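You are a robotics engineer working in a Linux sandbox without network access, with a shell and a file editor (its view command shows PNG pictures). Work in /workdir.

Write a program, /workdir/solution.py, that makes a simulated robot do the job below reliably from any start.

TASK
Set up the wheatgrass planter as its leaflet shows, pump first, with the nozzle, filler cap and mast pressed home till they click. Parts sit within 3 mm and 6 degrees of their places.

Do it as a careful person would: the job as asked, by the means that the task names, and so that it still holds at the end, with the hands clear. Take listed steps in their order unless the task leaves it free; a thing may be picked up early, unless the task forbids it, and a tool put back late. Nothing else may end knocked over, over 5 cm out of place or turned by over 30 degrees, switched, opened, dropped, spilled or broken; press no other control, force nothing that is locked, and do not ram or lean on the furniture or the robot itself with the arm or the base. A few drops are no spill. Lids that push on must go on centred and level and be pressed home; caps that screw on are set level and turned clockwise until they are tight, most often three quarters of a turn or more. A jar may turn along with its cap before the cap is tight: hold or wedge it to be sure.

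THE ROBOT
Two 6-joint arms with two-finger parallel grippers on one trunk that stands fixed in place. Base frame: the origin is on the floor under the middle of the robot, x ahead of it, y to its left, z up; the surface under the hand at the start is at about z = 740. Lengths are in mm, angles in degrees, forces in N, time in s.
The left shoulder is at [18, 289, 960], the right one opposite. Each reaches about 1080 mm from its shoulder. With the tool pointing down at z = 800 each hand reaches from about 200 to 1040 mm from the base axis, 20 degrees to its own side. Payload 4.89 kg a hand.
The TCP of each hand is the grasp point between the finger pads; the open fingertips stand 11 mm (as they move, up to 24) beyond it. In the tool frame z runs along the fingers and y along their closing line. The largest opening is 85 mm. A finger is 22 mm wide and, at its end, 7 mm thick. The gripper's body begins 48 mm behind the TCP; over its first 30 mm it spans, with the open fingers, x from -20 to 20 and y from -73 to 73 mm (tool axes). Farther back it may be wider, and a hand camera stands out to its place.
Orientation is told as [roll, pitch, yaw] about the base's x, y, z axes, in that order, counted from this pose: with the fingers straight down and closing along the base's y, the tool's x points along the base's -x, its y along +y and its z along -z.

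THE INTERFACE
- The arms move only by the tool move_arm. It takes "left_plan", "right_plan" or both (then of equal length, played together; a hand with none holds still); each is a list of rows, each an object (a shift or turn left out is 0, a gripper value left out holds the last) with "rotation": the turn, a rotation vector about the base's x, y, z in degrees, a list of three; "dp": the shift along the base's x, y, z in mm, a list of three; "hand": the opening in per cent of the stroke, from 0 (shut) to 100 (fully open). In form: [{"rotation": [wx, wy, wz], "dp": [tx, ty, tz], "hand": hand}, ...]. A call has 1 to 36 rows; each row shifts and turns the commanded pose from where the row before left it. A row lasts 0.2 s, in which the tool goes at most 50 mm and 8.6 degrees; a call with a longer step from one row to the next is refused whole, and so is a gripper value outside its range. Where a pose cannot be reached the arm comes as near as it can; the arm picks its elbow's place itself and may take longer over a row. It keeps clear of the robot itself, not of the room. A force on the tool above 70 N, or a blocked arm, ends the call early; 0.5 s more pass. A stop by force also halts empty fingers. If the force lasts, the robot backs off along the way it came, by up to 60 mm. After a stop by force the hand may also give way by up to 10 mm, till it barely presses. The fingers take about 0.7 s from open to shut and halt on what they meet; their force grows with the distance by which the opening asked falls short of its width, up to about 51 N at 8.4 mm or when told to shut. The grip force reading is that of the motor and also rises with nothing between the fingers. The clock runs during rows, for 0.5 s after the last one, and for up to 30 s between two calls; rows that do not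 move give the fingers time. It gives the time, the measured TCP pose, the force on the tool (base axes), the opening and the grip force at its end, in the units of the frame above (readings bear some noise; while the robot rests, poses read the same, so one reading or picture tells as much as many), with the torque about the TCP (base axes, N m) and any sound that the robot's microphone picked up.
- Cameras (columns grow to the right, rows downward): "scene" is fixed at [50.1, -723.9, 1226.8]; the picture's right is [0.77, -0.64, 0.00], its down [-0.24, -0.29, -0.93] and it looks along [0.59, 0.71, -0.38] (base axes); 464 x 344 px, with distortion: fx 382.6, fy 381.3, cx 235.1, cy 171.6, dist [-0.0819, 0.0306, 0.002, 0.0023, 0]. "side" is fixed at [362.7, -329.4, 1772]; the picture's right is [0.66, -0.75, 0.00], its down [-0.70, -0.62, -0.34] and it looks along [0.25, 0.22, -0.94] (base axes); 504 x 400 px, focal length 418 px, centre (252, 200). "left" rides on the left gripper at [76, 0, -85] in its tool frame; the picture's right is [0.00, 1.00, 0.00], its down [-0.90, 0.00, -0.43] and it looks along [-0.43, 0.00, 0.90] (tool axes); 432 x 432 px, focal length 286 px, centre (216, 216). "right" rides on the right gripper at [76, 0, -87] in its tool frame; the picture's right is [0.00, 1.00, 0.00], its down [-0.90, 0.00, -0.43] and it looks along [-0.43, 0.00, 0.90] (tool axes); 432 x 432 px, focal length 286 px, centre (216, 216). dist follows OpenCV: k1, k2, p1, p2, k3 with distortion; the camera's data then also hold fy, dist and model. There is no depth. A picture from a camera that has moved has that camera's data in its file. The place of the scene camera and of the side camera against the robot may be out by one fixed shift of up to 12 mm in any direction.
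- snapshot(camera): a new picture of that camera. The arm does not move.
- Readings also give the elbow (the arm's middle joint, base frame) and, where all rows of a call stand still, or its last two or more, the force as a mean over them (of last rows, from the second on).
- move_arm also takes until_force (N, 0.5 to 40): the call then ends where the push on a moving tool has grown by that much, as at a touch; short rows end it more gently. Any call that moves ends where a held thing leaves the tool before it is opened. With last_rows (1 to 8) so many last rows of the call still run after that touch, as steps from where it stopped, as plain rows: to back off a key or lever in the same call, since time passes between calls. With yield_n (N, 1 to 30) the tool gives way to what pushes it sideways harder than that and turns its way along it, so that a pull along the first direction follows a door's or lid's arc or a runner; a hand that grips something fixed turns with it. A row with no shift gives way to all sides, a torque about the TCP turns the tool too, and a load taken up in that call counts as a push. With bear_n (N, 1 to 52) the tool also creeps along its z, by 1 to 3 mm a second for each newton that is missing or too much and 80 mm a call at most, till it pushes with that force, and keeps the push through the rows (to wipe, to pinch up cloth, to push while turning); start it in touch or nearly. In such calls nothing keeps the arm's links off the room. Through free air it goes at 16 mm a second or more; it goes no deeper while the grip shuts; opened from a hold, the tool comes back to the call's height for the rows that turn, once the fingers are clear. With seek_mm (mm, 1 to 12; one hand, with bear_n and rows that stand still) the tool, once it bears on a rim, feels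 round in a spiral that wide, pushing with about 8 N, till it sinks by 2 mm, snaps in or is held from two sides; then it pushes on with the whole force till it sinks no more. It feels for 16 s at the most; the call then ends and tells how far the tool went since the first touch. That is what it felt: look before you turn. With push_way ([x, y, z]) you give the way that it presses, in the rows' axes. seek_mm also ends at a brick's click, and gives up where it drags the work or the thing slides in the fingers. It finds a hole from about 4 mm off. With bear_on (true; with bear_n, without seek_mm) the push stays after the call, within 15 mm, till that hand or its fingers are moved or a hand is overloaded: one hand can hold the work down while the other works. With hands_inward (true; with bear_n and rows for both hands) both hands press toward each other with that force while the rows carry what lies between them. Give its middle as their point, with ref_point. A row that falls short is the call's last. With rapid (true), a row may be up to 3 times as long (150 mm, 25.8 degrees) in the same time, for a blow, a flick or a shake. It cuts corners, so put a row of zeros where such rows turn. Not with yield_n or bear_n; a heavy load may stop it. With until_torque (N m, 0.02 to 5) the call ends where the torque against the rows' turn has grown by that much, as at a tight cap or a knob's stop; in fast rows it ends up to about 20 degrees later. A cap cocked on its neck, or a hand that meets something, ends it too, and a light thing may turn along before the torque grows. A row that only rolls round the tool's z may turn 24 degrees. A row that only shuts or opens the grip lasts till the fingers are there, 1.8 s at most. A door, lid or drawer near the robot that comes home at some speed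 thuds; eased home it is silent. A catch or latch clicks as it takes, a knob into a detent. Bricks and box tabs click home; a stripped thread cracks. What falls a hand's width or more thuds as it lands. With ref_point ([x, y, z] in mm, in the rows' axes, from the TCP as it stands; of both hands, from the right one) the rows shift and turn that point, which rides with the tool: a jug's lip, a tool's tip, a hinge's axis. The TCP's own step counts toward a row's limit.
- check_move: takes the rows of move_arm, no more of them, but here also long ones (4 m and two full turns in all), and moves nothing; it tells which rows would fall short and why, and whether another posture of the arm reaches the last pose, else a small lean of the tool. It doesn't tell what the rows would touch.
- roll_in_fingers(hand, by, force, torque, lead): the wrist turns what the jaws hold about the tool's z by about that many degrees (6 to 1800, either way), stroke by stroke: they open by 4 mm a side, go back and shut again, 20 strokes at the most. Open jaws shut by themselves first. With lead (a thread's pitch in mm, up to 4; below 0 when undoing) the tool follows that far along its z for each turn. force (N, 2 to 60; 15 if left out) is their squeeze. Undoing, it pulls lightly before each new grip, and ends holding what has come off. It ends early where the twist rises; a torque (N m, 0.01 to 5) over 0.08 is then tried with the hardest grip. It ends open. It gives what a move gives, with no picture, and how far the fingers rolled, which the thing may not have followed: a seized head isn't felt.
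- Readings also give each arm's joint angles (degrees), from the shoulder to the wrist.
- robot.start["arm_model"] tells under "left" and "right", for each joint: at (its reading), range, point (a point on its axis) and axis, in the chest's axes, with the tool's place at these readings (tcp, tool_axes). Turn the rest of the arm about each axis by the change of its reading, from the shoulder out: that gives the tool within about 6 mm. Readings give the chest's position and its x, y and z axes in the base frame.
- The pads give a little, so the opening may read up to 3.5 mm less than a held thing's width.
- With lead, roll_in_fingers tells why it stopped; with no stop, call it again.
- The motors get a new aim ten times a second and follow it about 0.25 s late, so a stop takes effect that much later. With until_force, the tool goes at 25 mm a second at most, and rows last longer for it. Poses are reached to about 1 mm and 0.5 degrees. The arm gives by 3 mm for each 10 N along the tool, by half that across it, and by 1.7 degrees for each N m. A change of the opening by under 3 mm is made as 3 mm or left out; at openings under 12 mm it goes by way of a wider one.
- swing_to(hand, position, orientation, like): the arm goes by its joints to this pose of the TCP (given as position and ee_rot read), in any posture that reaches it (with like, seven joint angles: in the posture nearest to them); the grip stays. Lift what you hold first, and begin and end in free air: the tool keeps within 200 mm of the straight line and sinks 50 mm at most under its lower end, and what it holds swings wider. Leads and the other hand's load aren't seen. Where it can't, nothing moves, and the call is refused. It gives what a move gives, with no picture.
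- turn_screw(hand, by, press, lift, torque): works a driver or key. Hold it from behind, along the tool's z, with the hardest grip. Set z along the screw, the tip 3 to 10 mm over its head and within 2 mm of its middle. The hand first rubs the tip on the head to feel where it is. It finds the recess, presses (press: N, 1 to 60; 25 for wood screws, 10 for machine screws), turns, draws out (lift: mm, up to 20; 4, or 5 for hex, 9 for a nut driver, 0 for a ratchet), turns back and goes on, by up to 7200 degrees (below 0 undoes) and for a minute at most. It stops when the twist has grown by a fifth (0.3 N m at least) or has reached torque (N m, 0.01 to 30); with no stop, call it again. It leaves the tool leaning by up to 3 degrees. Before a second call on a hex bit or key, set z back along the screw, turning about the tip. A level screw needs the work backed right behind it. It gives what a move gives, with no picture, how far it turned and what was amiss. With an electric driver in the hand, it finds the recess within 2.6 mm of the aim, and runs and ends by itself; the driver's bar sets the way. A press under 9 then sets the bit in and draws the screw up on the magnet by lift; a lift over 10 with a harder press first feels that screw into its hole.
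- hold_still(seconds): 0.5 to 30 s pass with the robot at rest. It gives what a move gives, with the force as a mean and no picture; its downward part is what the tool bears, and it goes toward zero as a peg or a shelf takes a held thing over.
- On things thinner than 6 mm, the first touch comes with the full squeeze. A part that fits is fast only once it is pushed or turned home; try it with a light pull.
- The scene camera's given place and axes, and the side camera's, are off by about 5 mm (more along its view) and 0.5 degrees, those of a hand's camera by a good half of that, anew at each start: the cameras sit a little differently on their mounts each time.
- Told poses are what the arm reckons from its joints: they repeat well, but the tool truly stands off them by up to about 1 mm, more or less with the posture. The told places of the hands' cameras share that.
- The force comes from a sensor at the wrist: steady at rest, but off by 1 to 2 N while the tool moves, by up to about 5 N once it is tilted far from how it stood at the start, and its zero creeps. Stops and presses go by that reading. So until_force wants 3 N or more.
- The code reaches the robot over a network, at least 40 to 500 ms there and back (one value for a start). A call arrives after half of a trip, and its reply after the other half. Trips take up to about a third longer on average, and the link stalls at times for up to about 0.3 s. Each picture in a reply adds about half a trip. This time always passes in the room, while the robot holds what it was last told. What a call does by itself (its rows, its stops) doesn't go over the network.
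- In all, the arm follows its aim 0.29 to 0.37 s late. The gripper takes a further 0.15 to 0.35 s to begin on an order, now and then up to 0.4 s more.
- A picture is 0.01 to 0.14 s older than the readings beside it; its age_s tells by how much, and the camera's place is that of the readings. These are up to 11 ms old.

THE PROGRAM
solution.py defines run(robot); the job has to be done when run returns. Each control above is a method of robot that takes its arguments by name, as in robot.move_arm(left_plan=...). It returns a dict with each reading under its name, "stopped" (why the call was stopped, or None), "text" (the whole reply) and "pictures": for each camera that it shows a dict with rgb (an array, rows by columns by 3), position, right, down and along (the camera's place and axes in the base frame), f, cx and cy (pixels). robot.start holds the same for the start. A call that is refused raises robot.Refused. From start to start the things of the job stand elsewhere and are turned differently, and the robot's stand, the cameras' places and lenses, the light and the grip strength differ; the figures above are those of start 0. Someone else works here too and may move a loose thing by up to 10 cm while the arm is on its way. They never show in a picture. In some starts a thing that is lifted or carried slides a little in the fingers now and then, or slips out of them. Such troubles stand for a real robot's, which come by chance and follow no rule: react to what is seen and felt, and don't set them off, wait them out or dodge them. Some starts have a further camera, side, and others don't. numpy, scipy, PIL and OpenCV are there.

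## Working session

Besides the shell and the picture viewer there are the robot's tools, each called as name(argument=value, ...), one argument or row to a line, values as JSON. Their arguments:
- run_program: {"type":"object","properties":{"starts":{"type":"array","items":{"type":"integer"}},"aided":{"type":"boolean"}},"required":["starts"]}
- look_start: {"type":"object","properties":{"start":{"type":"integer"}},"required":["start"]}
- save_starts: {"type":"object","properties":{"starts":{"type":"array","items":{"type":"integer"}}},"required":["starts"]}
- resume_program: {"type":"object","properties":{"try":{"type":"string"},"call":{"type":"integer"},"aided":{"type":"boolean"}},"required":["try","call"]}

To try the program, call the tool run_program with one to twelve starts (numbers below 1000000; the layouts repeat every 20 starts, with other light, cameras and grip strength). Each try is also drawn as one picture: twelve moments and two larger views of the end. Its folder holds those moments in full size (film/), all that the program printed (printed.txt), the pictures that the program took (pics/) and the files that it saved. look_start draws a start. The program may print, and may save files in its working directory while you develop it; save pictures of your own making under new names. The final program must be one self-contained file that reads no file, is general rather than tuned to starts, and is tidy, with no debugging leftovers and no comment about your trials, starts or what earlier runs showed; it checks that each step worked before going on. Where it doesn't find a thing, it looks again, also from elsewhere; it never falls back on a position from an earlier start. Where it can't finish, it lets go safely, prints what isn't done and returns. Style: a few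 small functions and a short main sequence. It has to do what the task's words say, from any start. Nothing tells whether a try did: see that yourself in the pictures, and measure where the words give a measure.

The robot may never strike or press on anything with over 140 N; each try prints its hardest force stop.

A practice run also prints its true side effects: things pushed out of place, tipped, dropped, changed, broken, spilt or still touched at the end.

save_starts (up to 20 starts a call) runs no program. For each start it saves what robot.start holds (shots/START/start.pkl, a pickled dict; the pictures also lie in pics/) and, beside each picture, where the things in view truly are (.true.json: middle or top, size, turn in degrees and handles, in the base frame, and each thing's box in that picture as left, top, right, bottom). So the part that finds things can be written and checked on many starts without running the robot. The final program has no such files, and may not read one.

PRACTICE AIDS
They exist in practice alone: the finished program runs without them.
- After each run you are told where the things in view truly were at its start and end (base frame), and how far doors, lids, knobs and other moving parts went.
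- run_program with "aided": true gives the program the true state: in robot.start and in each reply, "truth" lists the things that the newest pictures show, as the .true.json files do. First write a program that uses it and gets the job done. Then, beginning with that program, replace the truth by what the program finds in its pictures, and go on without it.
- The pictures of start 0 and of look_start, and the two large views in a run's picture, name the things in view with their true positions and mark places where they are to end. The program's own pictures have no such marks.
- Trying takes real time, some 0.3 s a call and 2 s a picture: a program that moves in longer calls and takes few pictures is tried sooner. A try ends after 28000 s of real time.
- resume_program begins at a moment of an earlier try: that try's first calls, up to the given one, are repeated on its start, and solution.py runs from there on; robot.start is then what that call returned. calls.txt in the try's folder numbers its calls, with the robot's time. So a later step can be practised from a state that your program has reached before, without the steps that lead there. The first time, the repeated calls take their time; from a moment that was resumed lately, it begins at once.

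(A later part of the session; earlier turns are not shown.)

View /workdir/v/a.png

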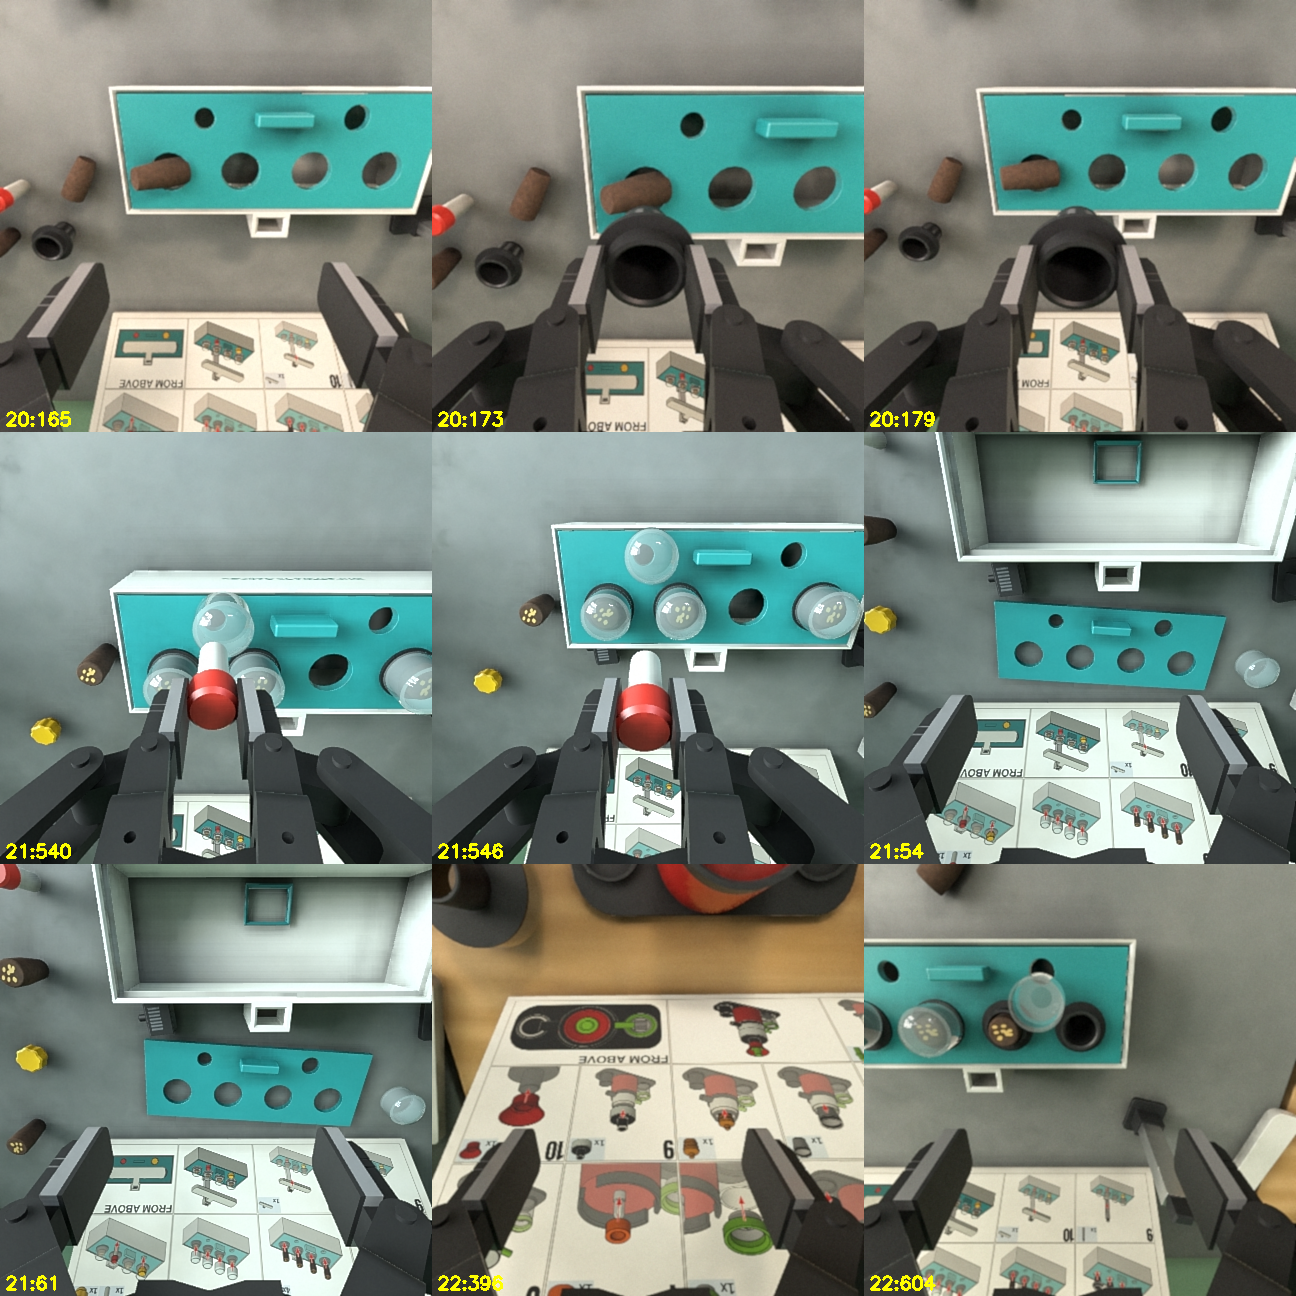

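```bash
cd /workdir && wc -l src/*.py && cat src/z_dev.py
```

```text
  312 src/a_shapes.py
  283 src/b_vision.py
  139 src/c_arm.py
  668 src/d_job.py
   81 src/z_dev.py
 1483 total


# ---- development harness (not in the final file)
import json as _json, time as _time, traceback as _tb, builtins as _b
_run = run
_log = []
def print(*a):
    _log.append(' '.join(str(x) for x in a).replace('np.float64', '').replace('array', ''))
note = print
class _Spy:
    def __init__(s, robot):
        s.r, s.start, s.Refused, s.n, s.calls = robot, robot.start, robot.Refused, 0, []
    def __getattr__(s, name):
        def call(**kw):
            r = getattr(s.r, name)(**kw); s.n += 1
            keep = {k: v for k, v in r.items() if k not in ('pictures', 'text', 'chest axes', 'chest position') and 'elbow' not in k}
            s.calls.append(dict(n=s.n, name=name, log=len(_log), kw={k: (len(v) if 'plan' in k else v) for k, v in kw.items()},
                dp=[np.sum([r.get('dp', (0, 0, 0)) for r in v], 0).round(2) for k, v in kw.items() if 'plan' in k], **keep))
            if name == 'snapshot': _log.append('    [pic %d %s]' % (s.n, kw['camera']))
            if r.get('heard') or (r.get('stopped') and 'until_force' not in kw): _log.append('    [%d heard %s; stopped %s]' % (s.n, r.get('heard'), r.get('stopped')))
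            return r
        return call
import pickle as _pk
_views = []
_look = Arm.look
def _look2(self):
    v = _look(self); _views.append(dict(n=self.robot.n, side=self.side, hand=self.at, opening=self.opening, mount=self.mount, room=_pk.dumps([(p.name, p.at) for p in _job[0].room.parts()]), table=_job[0].room.table)); return v
Arm.look = _look2
_job = []
_init = Job.__init__
def _init2(self, robot):
    _init(self, robot); _job.append(self)
Job.__init__ = _init2
def run(robot):
    spy = _Spy(robot); t0 = _time.time()
    try:
        _run(spy)
    except Exception:
        _log.append(_tb.format_exc())
    _json.dump(spy.calls, open('calls.json', 'w'), default=lambda o: np.asarray(o).tolist())
    _pk.dump(dict(views=_views, mounts={a.side: a.mount for a in _job[0].arms}, clutter=_job[0].room.clutter, table=_job[0].room.table), open('views.pkl', 'wb'))
    open('log.txt', 'w').write('\n'.join(_log) + '\n')
    _b.print('\n'.join([l for l in _log if not l.startswith('    [pic')][-2:]), '| calls', spy.n, 'real %.0f s' % (_time.time() - t0))
DROP_TEST = True
_SKIP = ('deck', 'hood')
def _drop_test(robot):
    """full job in which each part is let go once on its way to the planter"""
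    job = Job(robot); job.survey(); room = job.room
    rng = np.random.default_rng(int(abs(robot.start['left_position'][0]) * 1000 + robot.start['pictures']['left']['rgb'].sum()) % 100000); res = []
    done, t0 = set(), _time.time()
    def aim_at(target):
        arm, key = job.arm, (target.name, *target.at[:3, 3].round())
        if key not in done and target.name not in _SKIP and rng.random() < .7:
            done.add(key)
            goal = job.seat_pose(target); way = (goal - arm.aim)[:3, 3] * (1, 1, 0); share = rng.uniform(0, 1)
            at = moved(arm.aim, way * share); at[2, 3] = max(room.table + 190, arm.aim[2, 3] + 115, goal[2, 3] + target.kind.entry + 25)
            step = unit(way) * min(rng.uniform(0, 35), np.linalg.norm(way) * min(share, 1.05 - share) / 3)
            job.travel(arm.drawn_in(moved(at, -3 * step)))
            load, arm.load = arm.load, None
            arm.play([{'dp': step.tolist()}, {'dp': step.tolist(), 'hand': min((arm.opening + 10) / .85, 100)}] + [{'dp': step.tolist()}] * 3)
            note('  TESTDROP')
            raise Dropped(load.under(moved(arm.at, -step)))
        done.add(key)
        Job.aim_at(job, target)
    job.aim_at = aim_at
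    count = {}
    while room.to_do() and _time.time() - t0 < 7000:
        name, seat = room.to_do()[0]; note(name, seat); count[name, seat] = count.get((name, seat), 0) + 1
        try:
            if count[name, seat] > 7: raise Trouble('too many attempts')
            job.install(name, seat)
        except (Trouble, robot.Refused) as e:
            note('  FAILED', e); res.append(f'{name}:{robot.n}')
            room.loose = [p for p in room.loose if p.name != name or p.upright and not room.within(p.at[:3, 3]) and not p.views]
            STEPS[:] = [s for s in STEPS if s not in room.to_do() or s[1][:2] != seat[:2]]
            job.stand_clear((Trouble, robot.Refused))
            if name in ('deck', 'pump', 'nozzle') and not room.decked:
                room.fitted += [Part('nozzle', pose((*CRADLE, 34)))] * (2 - len(room.fitted))
    note('result drops', sum('TESTDROP' in l for l in _log), 'failed', *res)
if DROP_TEST:
    _run = _drop_test
```

```bash
cd /workdir && cat src/d_job.py
```

```text
# ---------------------------------------------------------------- the room

def gaps(boxes, at, points):
    """For each box of a hand that comes down from above, the distance to the nearest of some points."""
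    points = points[np.linalg.norm(points[:, :2] - at[:2, 3], axis=1) < 230]
    if tilt_of(at) > 10:
        points = np.vstack([points - UP * depth for depth in (0, 20, 45, 90, 160)])
    local = (points - at[:3, 3]) @ at[:3, :3]
    beyond = np.maximum(np.maximum(boxes[:, None, ::2] - local, (local - boxes[:, None, 1::2]) * (1, 1, 0)), 0)
    return np.linalg.norm(beyond, axis=2).min(1, initial=99)


def covered(parts, points, margin=0.):
    """Which points lie over or next to one of some parts."""
    inside = np.zeros(len(points), bool)
    for part in parts:
        frame = np.linalg.inv(pose(part.at[:3, 3], yaw_of(part.at)))
        extent, offsets = apply(frame, part.points())[:, :2], apply(frame, points)[:, :2]
        inside |= ((offsets > extent.min(0) - margin) & (offsets < extent.max(0) + margin)).all(1)
    return inside


class Room:
    """What is known of the table and the things on it."""

    def __init__(self):
        self.table = 740.
        self.tank = None
        self.loose = []
        self.fitted = []        # parts with their poses in the planter's frame
        self.clutter = np.zeros((0, 3))
        self.ghosts = []        # what was taken for a part, but was not there when seen from near

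    @property
    def decked(self):
        return any(part.name == 'deck' for part in self.fitted)

    def to_do(self):
        return [(name, seat) for name, seat in STEPS if not any(np.allclose(part.at[:3, 3], seat) for part in self.fitted)]

    def parts(self):
        planter = [] if self.tank is None else [Part('tank', self.tank)]
        return planter + [part.under(self.tank) for part in self.fitted] + self.loose

    def obstacles(self, but=None):
        points = np.vstack([np.zeros((0, 3))] + [part.points() for part in self.parts() if part is not but])
        return np.unique((points / 2).round() * 2, axis=0)

    def risk(self, boxes, at, obstacles, wanted):
        """A cost that is 1 for a touch and falls by the factor e for each wanted gap."""
        return (np.exp(-gaps(boxes, at, obstacles) / wanted).max()
                + np.exp(-gaps(boxes, at, self.clutter) / 12).sum() / 30)

    def stock(self, views):
        """Finds the tank and the loose parts, and marks what else stands on the table."""
        for name in [name for name in KINDS if name not in ('deck', 'mast')]:
            count = max(sum(name == step for step, _ in STEPS), 1)
            hits = search(name, stances(name, self.table), TABLE, views, count,
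                          lambda points: covered(self.parts(), points, 4))
            found = [Part(name, at) for value, at in hits if value > .4]
            note(name, ' '.join('%.2f' % value for value, _ in hits))
            if name != 'tank':
                self.loose += found
            elif found:
                self.tank = found[0].at
            else:
                raise Trouble('the tank is not to be seen')
        grid = np.stack(np.meshgrid(np.arange(280, 1120, 6), np.arange(-560, 620, 6), [self.table]), -1).reshape(-1, 3)
        self.clutter = grid[cluttered(views, grid) & ~covered(self.parts(), grid, 22)]
        self.clutter[:, 2] += np.where(self.clutter[:, 0] > self.loose[0].at[0, 3] + 60, 270, 130)
        for part in self.loose:
            if part.name == 'holder':   # it shows better than the shiny mast that stands in it
                part.name, self.clutter = 'mast', np.vstack([self.clutter, apply(part.at, HOLDER[:, :3]) + UP * 32])

    def within(self, points):
        """Which points lie well in or over the tank with its socket."""
        points = apply(np.linalg.inv(self.tank), points)[..., :2]
        return np.any([((points > top[:, :2].min(0) + 3) & (points < top[:, :2].max(0) - 3)).all(-1)
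                       for top in (BRIM, BOSS)], 0)

    def beside_planter(self, views):
        """The views without those parts of the table that the planter hides."""
        bodies = [apply(self.tank, points) for points in [BRIM[:, :3], BOSS[:, :3], *map(Part.points, self.fitted)]]
        return [view.without(bodies) for view in views]

    def spot(self, name, area, views):
        """A part that is not accounted for, standing or fallen, on the table or in the planter; or None."""
        def ruled_out(points):
            return sum(covered([ghost], points).astype(int) for ghost in self.ghosts) > 1

        known = [part for part in self.parts() if part.name == name]
        outside = search(name, stances(name, self.table, True), area, self.beside_planter(views), 2,
                         lambda points: ruled_out(points) | covered(self.loose, points, -4) | self.within(points))
        inside = search(name, stances(name, self.table + (70 if self.decked else 4), True), area, views, 1,
                        lambda points: ruled_out(points) | covered(known, points) | ~self.within(points))
        hits = [hit for hit in outside if self.within(Part(name, hit[1]).points()).mean() < .05] + inside
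        note('  spot', name, [(round(value, 2), at[:3, 3].round(), round(tilt_of(at))) for value, at in hits])
        value, at = max(hits, key=lambda hit: hit[0], default=(0, None))
        return Part(name, at, views) if value > .42 else None

    def free_places(self, near, side, wanted):
        """A few places with a wanted radius of bare table, on the left (1) or the right (-1) side."""
        grid = np.stack(np.meshgrid(np.arange(360, 900, 30), self.tank[1, 3] + np.arange(-360, 300, 30)), -1).reshape(-1, 2)
        grid = grid[grid[:, 1] * side > -130]
        things = np.vstack([self.obstacles(), self.clutter])[:, :2]
        free = np.array([np.linalg.norm(things - place, axis=1).min() for place in grid])
        merit = np.minimum(free, wanted) - np.linalg.norm(grid - near[:2, 3], axis=1) / 20
        places = [(value, pose((*place, self.table))) for value, place, gap in zip(merit, grid, free) if gap > 45]
        return [at for _, at in distinct(places, 5, 80, 360)]


# ---------------------------------------------------------------- ways to hold a part

MOST_LEAN = 56


def sag(at, width, boxes=slice(None)):
    """The height of the lowest corner of the hand."""
    return min(apply(at, corners(box))[:, 2].min() for box in hand_boxes(width)[boxes])


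def holds(part):
    """Frames in a part at which it can be held, with y along the closing line, each with the width there."""
    kind = part.kind
    if part.upright:
        return ([(pose(kind.grip, yaw), kind.width) for yaw in range(0, 360, 180 if kind.period else 10)]
                + [(pose(grip, yaw), width) for grip, width in CROSSWISE.get(part.name, ()) for yaw in (90, 270)])
    frames = [pose(UP * height, yaw) for height in FALLEN[part.name][1] for yaw in range(0, 360, 90 if kind.period else 10)]
    return [(frame, np.ptp(between_heights(part.shape, frame[2, 3] - 14, frame[2, 3] + 14)[:, :3] @ frame[:3, 1]))
            for frame in frames if abs((part.at @ frame)[2, 1]) < .05]


def rough_holds(part):
    """Upright frames at which the fingers get round a fallen part in any way, to take it out of a corner."""
    points = part.points()
    for yaw in range(0, 360, 15):
        frame = pose((points.min(0) + points.max(0)) / 2, yaw)
        x, y, _ = apply(np.linalg.inv(frame), points).T
        for shift in range(-16, 17, 8):
            between = y[np.abs(x - shift) < 9]
            if len(between) and .9 * np.ptp(y) < np.ptp(between) < 62:
                yield frame @ pose((shift, (between.min() + between.max()) / 2, 0)), np.ptp(between)


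def grasps(part):
    """The hand's poses that hold a part, each with the width between the fingers."""
    depth, leans = (0, range(-32, 33, 8)) if part.upright else (7, range(-180, 180, 5))
    floor = part.points()[:, 2].min() + (part.kind.grip[2] if part.upright else 1.5)
    ways = [(part.at @ frame, width, leans) for frame, width in holds(part)]
    if not part.upright:
        ways += [(frame, width, range(-30, 31, 15)) for frame, width in rough_holds(part)]
    for frame, width, leans in ways:
        for lean in leans:
            at = frame @ pose(turn=(0, lean, 0)) @ pose(UP * (fingertip(width) - depth))
            if tilt_of(at) < MOST_LEAN and sag(at, width) > floor - 10:
                yield moved(at, UP * max(floor - sag(at, width), 0)), width


def askew(load):
    """Whether the fingers do not close square to a part's axis, so that it may turn between them."""
    return abs(load.at[1, 2]) > .05


def footing(load, width):
    """The most upright pose in which the hand can leave its load on the plane z = 0, or None."""
    if askew(load):
        return moved(load.at, -UP * min(load.points()[:, 2].min(), sag(pose(), width) - 1))
    for tilt in (0, 90, -90, 180) if load.name in FALLEN else (0,):
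        rest = resting(load.name, tilt * load.at[1, :3])
        hand = rest @ np.linalg.inv(load.at)
        if tilt_of(hand) < MOST_LEAN and sag(hand, width) > (-7 if tilt else 1):
            return moved(rest, UP * max(1 - sag(hand, width), 0))
    return None


def fit_to_place(load):
    """Whether a part can go to its seat as it is held; only the tall ones leave room for a leaning hand."""
    crosswise = load.name in CROSSWISE and abs(load.at[1, 1]) < .5
    return not crosswise and tilt_of(load.at) < (MOST_LEAN if load.name in ('deck', 'mast', 'hood') else 10)


# ---------------------------------------------------------------- the job

SPARE_ATTEMPTS = 16
PROBES = [np.zeros(3)] + [apply(pose(yaw=yaw), (radius, 0, 0))
                          for radius in (1, 2) for yaw in (0, 180, 60, 240, 120, 300)]


class Job:
    def __init__(self, robot):
        self.arms = [Arm(robot, side) for side in ('left', 'right')]
        self.arm = self.arms[0]     # the one at work
        self.room = Room()

    # ------------------------------------------------------------ getting about

    def park(self, arm):
        arm.rise(self.room.table + 290 if self.room.tank is None else self.room.table + 240)
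        arm.move(pose((430, 430 * arm.sign, self.room.table + 300)))

    def use(self, arm):
        """Makes an arm the one at work, with the other one out of its way."""
        if arm is not self.arm:
            self.park(self.arm)
        self.arm = arm
        return arm

    def travel(self, goal, opening=None):
        """Goes up, across and down to a goal by a way that clears all things."""
        arm, routes = self.arm, []
        boxes, obstacles, start = hand_boxes(opening or arm.opening), self.room.obstacles(), arm.aim
        if arm.load:
            boxes = np.vstack([boxes, np.stack([arm.load.points().min(0), arm.load.points().max(0)], 1).ravel()])
        near = min(start[0, 3], goal[0, 3])
        for extra in range(0, 240, 20):
            height = max(start[2, 3], goal[2, 3]) + extra
            up, over = (arm.drawn_in(moved(at, UP * (height - at[2, 3]))) for at in (start, goal))
            for via in ([], [moved(at, (near - at[0, 3], 0, 0)) for at in (up, over) if at[0, 3] > near + 40]):
                way = [up, *via, over]
                risks = [self.room.risk(boxes, at, obstacles, 8) for a, b in zip(way, way[1:])
                         for at in arm.between(a, b, np.linspace(0, 1, 14))]
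                routes.append((max(risks) + np.mean(risks) + extra / 600 + .02 * len(via), way))
            if extra / 600 > min(cost for cost, _ in routes):
                break
        way = min(routes, key=lambda route: route[0])[1]
        if way[0][2, 3] > start[2, 3] + 70 and apart(way[0], start) > 1:
            way.insert(0, arm.drawn_in(moved(start, UP * 60)))
        last = len(way)
        if way[-1][2, 3] > goal[2, 3] + 70 and apart(way[-1], goal) > 1:
            way.append(arm.drawn_in(moved(goal, UP * 60)))
        if self.room.risk(boxes, goal, obstacles, 8) < .1:
            arm.move(*way, goal, opening=opening)
        else:
            arm.move(*way[:last], opening=opening)
            arm.move(*way[last:], goal, until_force=8)

    # ------------------------------------------------------------ finding things

    def sweep(self, arm, again):
        """Pictures of an arm's half of the table; a second sweep takes them from other places."""
        views = []
        self.use(arm).rise(self.room.table + 290)
        for x, y, pitch in ((400, 40, 0), (400, 230, 0), (600, 230, 0), (800, 230, -8), (600, 40, 0)):
            at = pose((x - 60 * again, 50 + (y + 90 * again) * arm.sign, self.room.table + 290), 0, (0, pitch, 0))
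            arm.move(arm.drawn_in(at), opening=85)
            views.append(arm.look())
        return views

    def look_at(self, point, distance, yaw=0, pitch=0):
        """A picture with a point a little above its middle."""
        at = pose(yaw=yaw, turn=(0, pitch, 0))
        offset = np.array([76, 0, -86]) + np.array([-.34, 0, .94]) * distance
        self.travel(self.arm.drawn_in(moved(at, point + apply(at, offset))))
        return self.arm.look()

    def look_around(self, near, shifts=((10, -60), (10, 60))):
        """Pictures of what lies around a place."""
        views = []
        for shift in shifts:
            at = pose((*(near[:2, 3] + shift), self.room.table + 240))
            self.travel(self.arm.drawn_in(at), None if self.arm.load else 85)
            views.append(self.arm.look())
        return views

    def feel_table(self, deck):
        """Measures the table's height by a light touch on the deck's handle."""
        arm, top = self.arm, deck @ pose((*HANDLE, KINDS['deck'].height + fingertip(0)))
        arm.move(moved(top, UP * 170), moved(top, UP * 12), opening=0)
        if arm.lower(24, 4):
            self.room.table = deck[2, 3] + arm.at[2, 3] - top[2, 3]
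        arm.move(moved(top, UP * 200), opening=85)

    def survey(self, again=False):
        """Calibrates both cameras on the deck and finds all things."""
        room, views, deck = self.room, [], None
        self.park(self.arms[1])
        for arm in self.arms:
            sweep = self.sweep(arm, again)
            if deck is None:
                hits = search('deck', stances('deck', room.table), TABLE, sweep)
                if not hits or hits[0][0] < .25:
                    raise Trouble('the deck is not to be seen')
                deck = hits[0][1]
            close = [self.look_at(deck[:3, 3], *way) for way in ((330, 0, -28), (300, 80), (300, -80), (300,))]
            if not views:
                deck = calibrate(sweep + close, deck, 10)[1]
                self.feel_table(deck)
                deck[2, 3] = room.table
            arm.mount, deck = calibrate(sweep + close, deck, 0)
            views += sweep
        room.loose = [Part('deck', deck)]
        note('table %.1f' % room.table, *[arm.mount.round(1) for arm in self.arms])
        room.stock(views)

    def lookouts(self, near):
< truncated lines 298-376 >
...).points()] if self.arm.load else []

    # ------------------------------------------------------------ picking

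    def seatings(self, arm, load, seat):
        """The turns in which an arm can bring a load to its seat, each with the hand's pose there."""
        period = load.kind.period
        yaws = range(0, 360, period) if period else yaw_of(load.at) + np.arange(0, 360, 15)
        for yaw in yaws if fit_to_place(load) else ():
            at = self.room.tank @ pose(seat, yaw) @ np.linalg.inv(load.at)
            if arm.reaches(at):
                yield yaw, at

    def options(self, part, arm, failed=()):
        """The ways in which an arm can take a part, cheapest first: cost, pose, width and opening."""
        options, obstacles = [], self.room.obstacles(part)
        for at, width in grasps(part):
            load = Part(part.name, np.linalg.inv(at) @ part.at)
            direct = any(self.seatings(arm, load, self.room.to_do()[0][1]))
            rest = pose() if direct else footing(load, width)
            if rest is not None and arm.reaches(at) and arm.reaches(moved(at, UP * 50)):
                cost = (tilt_of(at) / (25 if part.upright else 300) + abs(arm.winding(at)) / 2000
                        + .5 * (not direct) + tilt_of(rest) / 150 + .5 * askew(load)
                        + 2 * any(close_to(at, other, 8, 25) for other in failed))
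                if cost < min((option[0] for option in options), default=9) + .3:
                    options += [(cost + extra + 3 * self.room.risk(hand_boxes(width + spare), at, obstacles, 5),
                                 at, width, width + spare) for spare, extra in ((16, 0), (9, .2))]
        return sorted(options, key=lambda option: option[0])

    def plan_grasp(self, part, failed):
        """Chooses the arm and gives the hand's pose and opening for the safest way to take a part."""
        arms = sorted(self.arms, key=lambda arm: arm.wrist(pose(part.at[:3, 3]))[1] - 60 * (arm is self.arm))
        for arm in arms:
            for cost, at, width, opening in self.options(part, arm, failed)[:24]:
                if self.use(arm).confirms(at):
                    note(f'  plan {cost:.2f} lean {tilt_of(at):.0f}')
                    return at, opening
        raise Trouble(f'the {part.name} is out of reach')

    def grip(self, part, at, width):
        """Comes down around a part and shuts the fingers on it; tells whether they hold it."""
        arm, start, opening = self.arm, self.arm.aim, self.arm.opening
        arm.move(moved(at, UP * (start[2, 3] - at[2, 3])))
        if not arm.lower(start[2, 3] - at[2, 3]) or arm.at[2, 3] < at[2, 3] + 1.5:
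            load = part.under(np.linalg.inv(arm.at))
            load.at[1, 3] -= (np.linalg.inv(arm.at) @ at)[1, 3]     # the fingers centre it
            for size in np.arange(width, 18 if askew(load) else width - 1, -3.5):
                arm.open_to(size - part.kind.squeeze)
                if arm.gripping:
                    break
            if arm.gripping and size - 4.5 < arm.opening < width + 3:
                arm.load = load
                return True
            arm.open_to(opening)
        note('  grip failed', (arm.at - at)[:3, 3].round(1))
        arm.rise(start[2, 3])
        return False

    def approach(self, part, at, opening):
        """Brings the open hand over a part; tells whether the part is seen there."""
        clearance = part.points()[:, 2].max() + 14 - sag(at, opening, slice(1))
        try:
            self.travel(self.arm.drawn_in(moved(at, UP * clearance)), opening)
        except Blocked:
            note('  blocked', self.arm.at[:3, 3].round())
            self.arm.rise(self.arm.at[2, 3] + 60)
            return False
        return self.refind(part, self.arm.look())

    def pick(self, part):
        room, failed = self.room, []
        for _ in range(8):
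            planned, opening = self.plan_grasp(part, failed)
            if self.approach(part, planned, opening):
                at, width = min(grasps(part), key=lambda way: apart(way[0], planned) + angle_between(way[0], planned))
                if not close_to(at, planned, 6, 15):
                    continue
                if self.grip(part, at, width):
                    room.loose.remove(part)
                    room.ghosts = []
                    return
            else:
                room.ghosts.append(part)
            failed.append(planned)
            room.loose.remove(part)
            part = self.find(part.name, part.at)
        raise Trouble(f'the {part.name} could not be taken')

    def set_aside(self):
        """Puts the load on a free place of the table, as upright as the hand can bring it; gives its pose."""
        arm, room, load, options = self.arm, self.room, self.arm.load, []
        rest, obstacles, opening = footing(load, arm.opening), room.obstacles(), arm.opening + 14
        wanted, reach = (65, 100) if askew(load) else (130, 1000)    # a poor hold does not last far
        for place in room.free_places(arm.at, arm.sign, wanted) if rest is not None else []:
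            for yaw in range(0, 360, 30):
                part = Part(load.name, place @ pose(yaw=yaw) @ rest)
                at = part.at @ np.linalg.inv(load.at)
                if arm.reaches(moved(at, UP * 80)) and arm.reaches(at) and arm.reaches(pose(place[:3, 3] + UP * 120)):
                    cost = (room.risk(hand_boxes(opening), at, obstacles, 12) + apart(at, arm.at) / reach
                            + abs(arm.winding(at) - arm.winding(arm.at)) / 900)
                    if tilt_of(rest) == 90 and not askew(load):
                        cost += min((option[0] for option in self.options(part, arm)), default=9)
                    options.append((cost, at, part))
        for cost, at, part in sorted(options, key=lambda option: option[0])[:24]:
            if arm.confirms(at):
                note(f'  aside {cost:.2f}', part.at[:3, 3].round(), round(tilt_of(part.at)), round(tilt_of(at)))
                self.travel(moved(at, UP * 25))
                arm.lower(27 if part.upright else 25, 4)
                arm.open_to(opening)
                arm.rise(at[2, 3] + 80)
                return part.at
        raise Trouble(f'there is no room to put the {load.name} down')

    # ------------------------------------------------------------ placing

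    def plan_place(self, seat):
        """The load with that pose in the planter's frame which leaves most room for the hand, or None."""
        arm, room, obstacles = self.arm, self.room, self.room.obstacles()
        options = [(room.risk(hand_boxes(arm.opening + 8), at, obstacles, 3)
                    + abs(wrap(yaw_of(at) - yaw_of(room.tank))) / 500, yaw)
                   for yaw, at in self.seatings(arm, arm.load, seat)]
        return Part(arm.load.name, pose(seat, min(options)[1])) if options else None

    def regard_load(self, view):
        """Corrects the load's pose for a slide between the fingers."""
        arm = self.arm
        shape, at = TENON if arm.load.name == 'mast' else arm.load.kind.shape, arm.at @ arm.load.at
        seen = fit(shape, at, [view], LOOSE[2:3], (10, 3, 1.5))
        before, after = score(shape, at, [view]), score(shape, seen, [view])
        note('  HELD', arm.load.at.round(3).tolist())
        note(f'  held {before:.2f} {after:.2f} {seen[2, 3] - at[2, 3]:.1f}')
        if abs(seen[2, 3] - at[2, 3]) > 2 and after > max(before + .15, .45):
            arm.load.at = np.linalg.inv(arm.at) @ seen

    def seat_pose(self, target, rise=0.):
        """The hand's pose with the load in its seat, or that far over it."""
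        return moved(self.room.tank @ target.at @ np.linalg.inv(self.arm.load.at), UP * rise)

    def gap(self, target):
        return self.arm.at[2, 3] - self.seat_pose(target)[2, 3]

    def aim_at(self, target):
        """Brings the load over its seat, after a look at both."""
        arm, entry = self.arm, target.kind.entry
        rise = max(entry + 25, self.room.table + 190 - self.seat_pose(target)[2, 3])
        self.travel(arm.drawn_in(self.seat_pose(target, rise)))
        view = arm.look()
        self.regard_load(view)
        if target.name != 'hood':
            self.sight_planter([view])
        if target.name in NARROW:
            self.sight_hole(target.name, view)
        if apart(arm.at, self.seat_pose(target)) > 5:
            self.travel(self.seat_pose(target, entry + 25))

    def insert(self, target):
        """Lowers the load into its seat by touch, trying around it if it catches; tells whether it is in."""
        arm, kind = self.arm, target.kind
        arm.clicked, inside = False, 12 if kind.clicks else min(kind.entry / 2, 10)
        for shift in PROBES:
            start = moved(self.seat_pose(target, kind.entry + 10), shift)
            arm.move(moved(start, UP * (arm.at[2, 3] - start[2, 3])), start)
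            touched = arm.lower(kind.entry + 20)
            note('  touch', touched, (arm.at - self.seat_pose(target))[:3, 3].round(1))
            if not touched or self.gap(target) > kind.entry + 10:
                return False
            if self.gap(target) > (inside if kind.clicks else 2.5):
                arm.press(kind.nudge)
                note('  press', (arm.at - self.seat_pose(target))[:3, 3].round(1))
            if self.gap(target) > inside:
                self.regard_load(arm.look())
            if self.gap(target) <= inside:
                return True
            arm.rise(start[2, 3])
        return False

    def press_home(self, target):
        """Presses a part down with the shut fingertips; tells whether it has clicked or is down."""
        arm = self.arm
        top = pose(apply(self.room.tank @ target.at, UP * (target.kind.height + fingertip(0))), yaw_of(arm.at))
        for force in (44, 52) if target.kind.clicks else (20,):
            arm.move(moved(top, UP * 45), moved(top, UP * 22), opening=0)
            arm.lower(26)
            arm.press(force)
            note('  top press', arm.clicked, (arm.at - top)[:3, 3].round(1))
            gap = arm.at[2, 3] - top[2, 3]
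            arm.rise(max(self.room.table + 190, top[2, 3] + 45))
            if arm.clicked:
                break
        return arm.clicked or gap < 2

    def is_seated(self, target, views):
        shape, at = SEATED.get(target.name, target.kind.shape), self.room.tank @ target.at
        if target.name == 'pod':    # its brown is lost against the pot, but its seeds are not
            note('  seated', shows(views, apply(at, SEEDS), 'yellow').mean().round(2))
            return shows(views, apply(at, SEEDS), 'yellow').mean() > .1
        seen = fit(shape, at, views, LEVEL[:3 if target.kind.period else 2], (3, 1.5))
        note(f'  seated {score(shape, seen, views):.2f}', (seen - at)[:2, 3].round(1))
        return score(shape, seen, views) > .5 and close_to(seen, at, 4, 6)

    def verify(self, part, views):
        """Strikes a fitted part off unless the views, or else new ones from above, show it in its seat."""
        if not self.is_seated(part, views):
            views = self.look_around(self.room.tank @ part.at)
            self.sight_planter(views)
            if not self.is_seated(part, views):
                self.room.fitted.remove(part)
        return part in self.room.fitted

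    def bring_in(self, target):
        """Gets the load into its seat, with a new look at the planter if need be; tells whether it is in."""
        for _ in range(2):
            with suppress(Blocked):
                self.aim_at(target)
                if self.insert(target):
                    return True
            self.arm.rise(self.arm.at[2, 3] + target.kind.entry + 25)
            self.sight_planter(self.look_around(self.room.tank), False)
        return False

    def leave(self, target):
        """Presses the load home if it is to click and lets go; tells whether it is seen in its seat."""
        arm, room, kind = self.arm, self.room, target.kind
        if kind.clicks:
            arm.press(35)
            note('  push', arm.clicked, (arm.at - self.seat_pose(target))[:3, 3].round(1))
        arm.open_to(arm.opening + 8)
        arm.rise(max(room.table + 190, (room.tank @ target.at)[2, 3] + kind.height + 55))
        if (kind.clicks or target.name == 'hood') and not (arm.clicked or self.press_home(target)):
            return False
        room.fitted.append(target)
        view = arm.look()
        if target.name not in ('mast', 'hood'):
            self.sight_planter([view])
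        return self.verify(target, [view])

    def install(self, name, seat):
        """Makes one attempt at fitting a part; if it fails, the part is looked for again."""
        room = self.room
        known = [part for part in room.loose if part.name == name]
        known.sort(key=lambda part: (not room.within(part.at[:3, 3]), not part.upright, part.at[1, 3]))
        self.pick(known[0] if known else self.find(name))
        try:
            target = self.plan_place(seat)
            if target is None or not self.bring_in(target):
                self.find(name, self.set_aside())
            elif not self.leave(target):
                self.find(name, room.tank @ target.at)
        except Dropped as drop:
            note('  dropped at', drop.at[:3, 3].round())
            if room.decked and apart(drop.at, room.tank) < 250:
                self.review()
            self.find(name, drop.at)

    def review(self):
        """Looks the planter over from the front, and strikes off the parts that have left their seats."""
        room = self.room
        views = [self.look_at(apply(room.tank, UP * 90), 320, yaw, -20) for yaw in (-15, 15)]
        self.sight_planter(views)
        for part in [part for part in room.fitted if part.name in ('dome', 'float', 'cap')]:
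            if not self.verify(part, views):
                self.find(part.name, room.tank @ part.at)

    def stand_clear(self, errors):
        """Puts down what the hand still holds and takes the arm away."""
        with suppress(*errors):
            if self.arm.load:
                self.set_aside()
        with suppress(*errors):
            if self.arm.load:
                self.arm.lower(self.arm.at[2, 3] - self.room.table)
                self.arm.open_to(self.arm.opening + 14)
            self.park(self.arm)


def run(robot):
    job, errors = Job(robot), (Trouble, robot.Refused)
    try:
        try:
            job.survey()
        except Trouble:
            job.survey(again=True)
        for _ in range(len(STEPS) + SPARE_ATTEMPTS):
            if job.room.to_do():
                note(*job.room.to_do()[0])
                job.install(*job.room.to_do()[0])
        note('review')
        job.review()
    except errors as trouble:
        print(f'Stopped: {trouble}.')
    job.stand_clear(errors)
    left = ', '.join(name for name, _ in job.room.to_do())
    print(f'Not in place: {left}.' if left else 'The planter is set up.')
```

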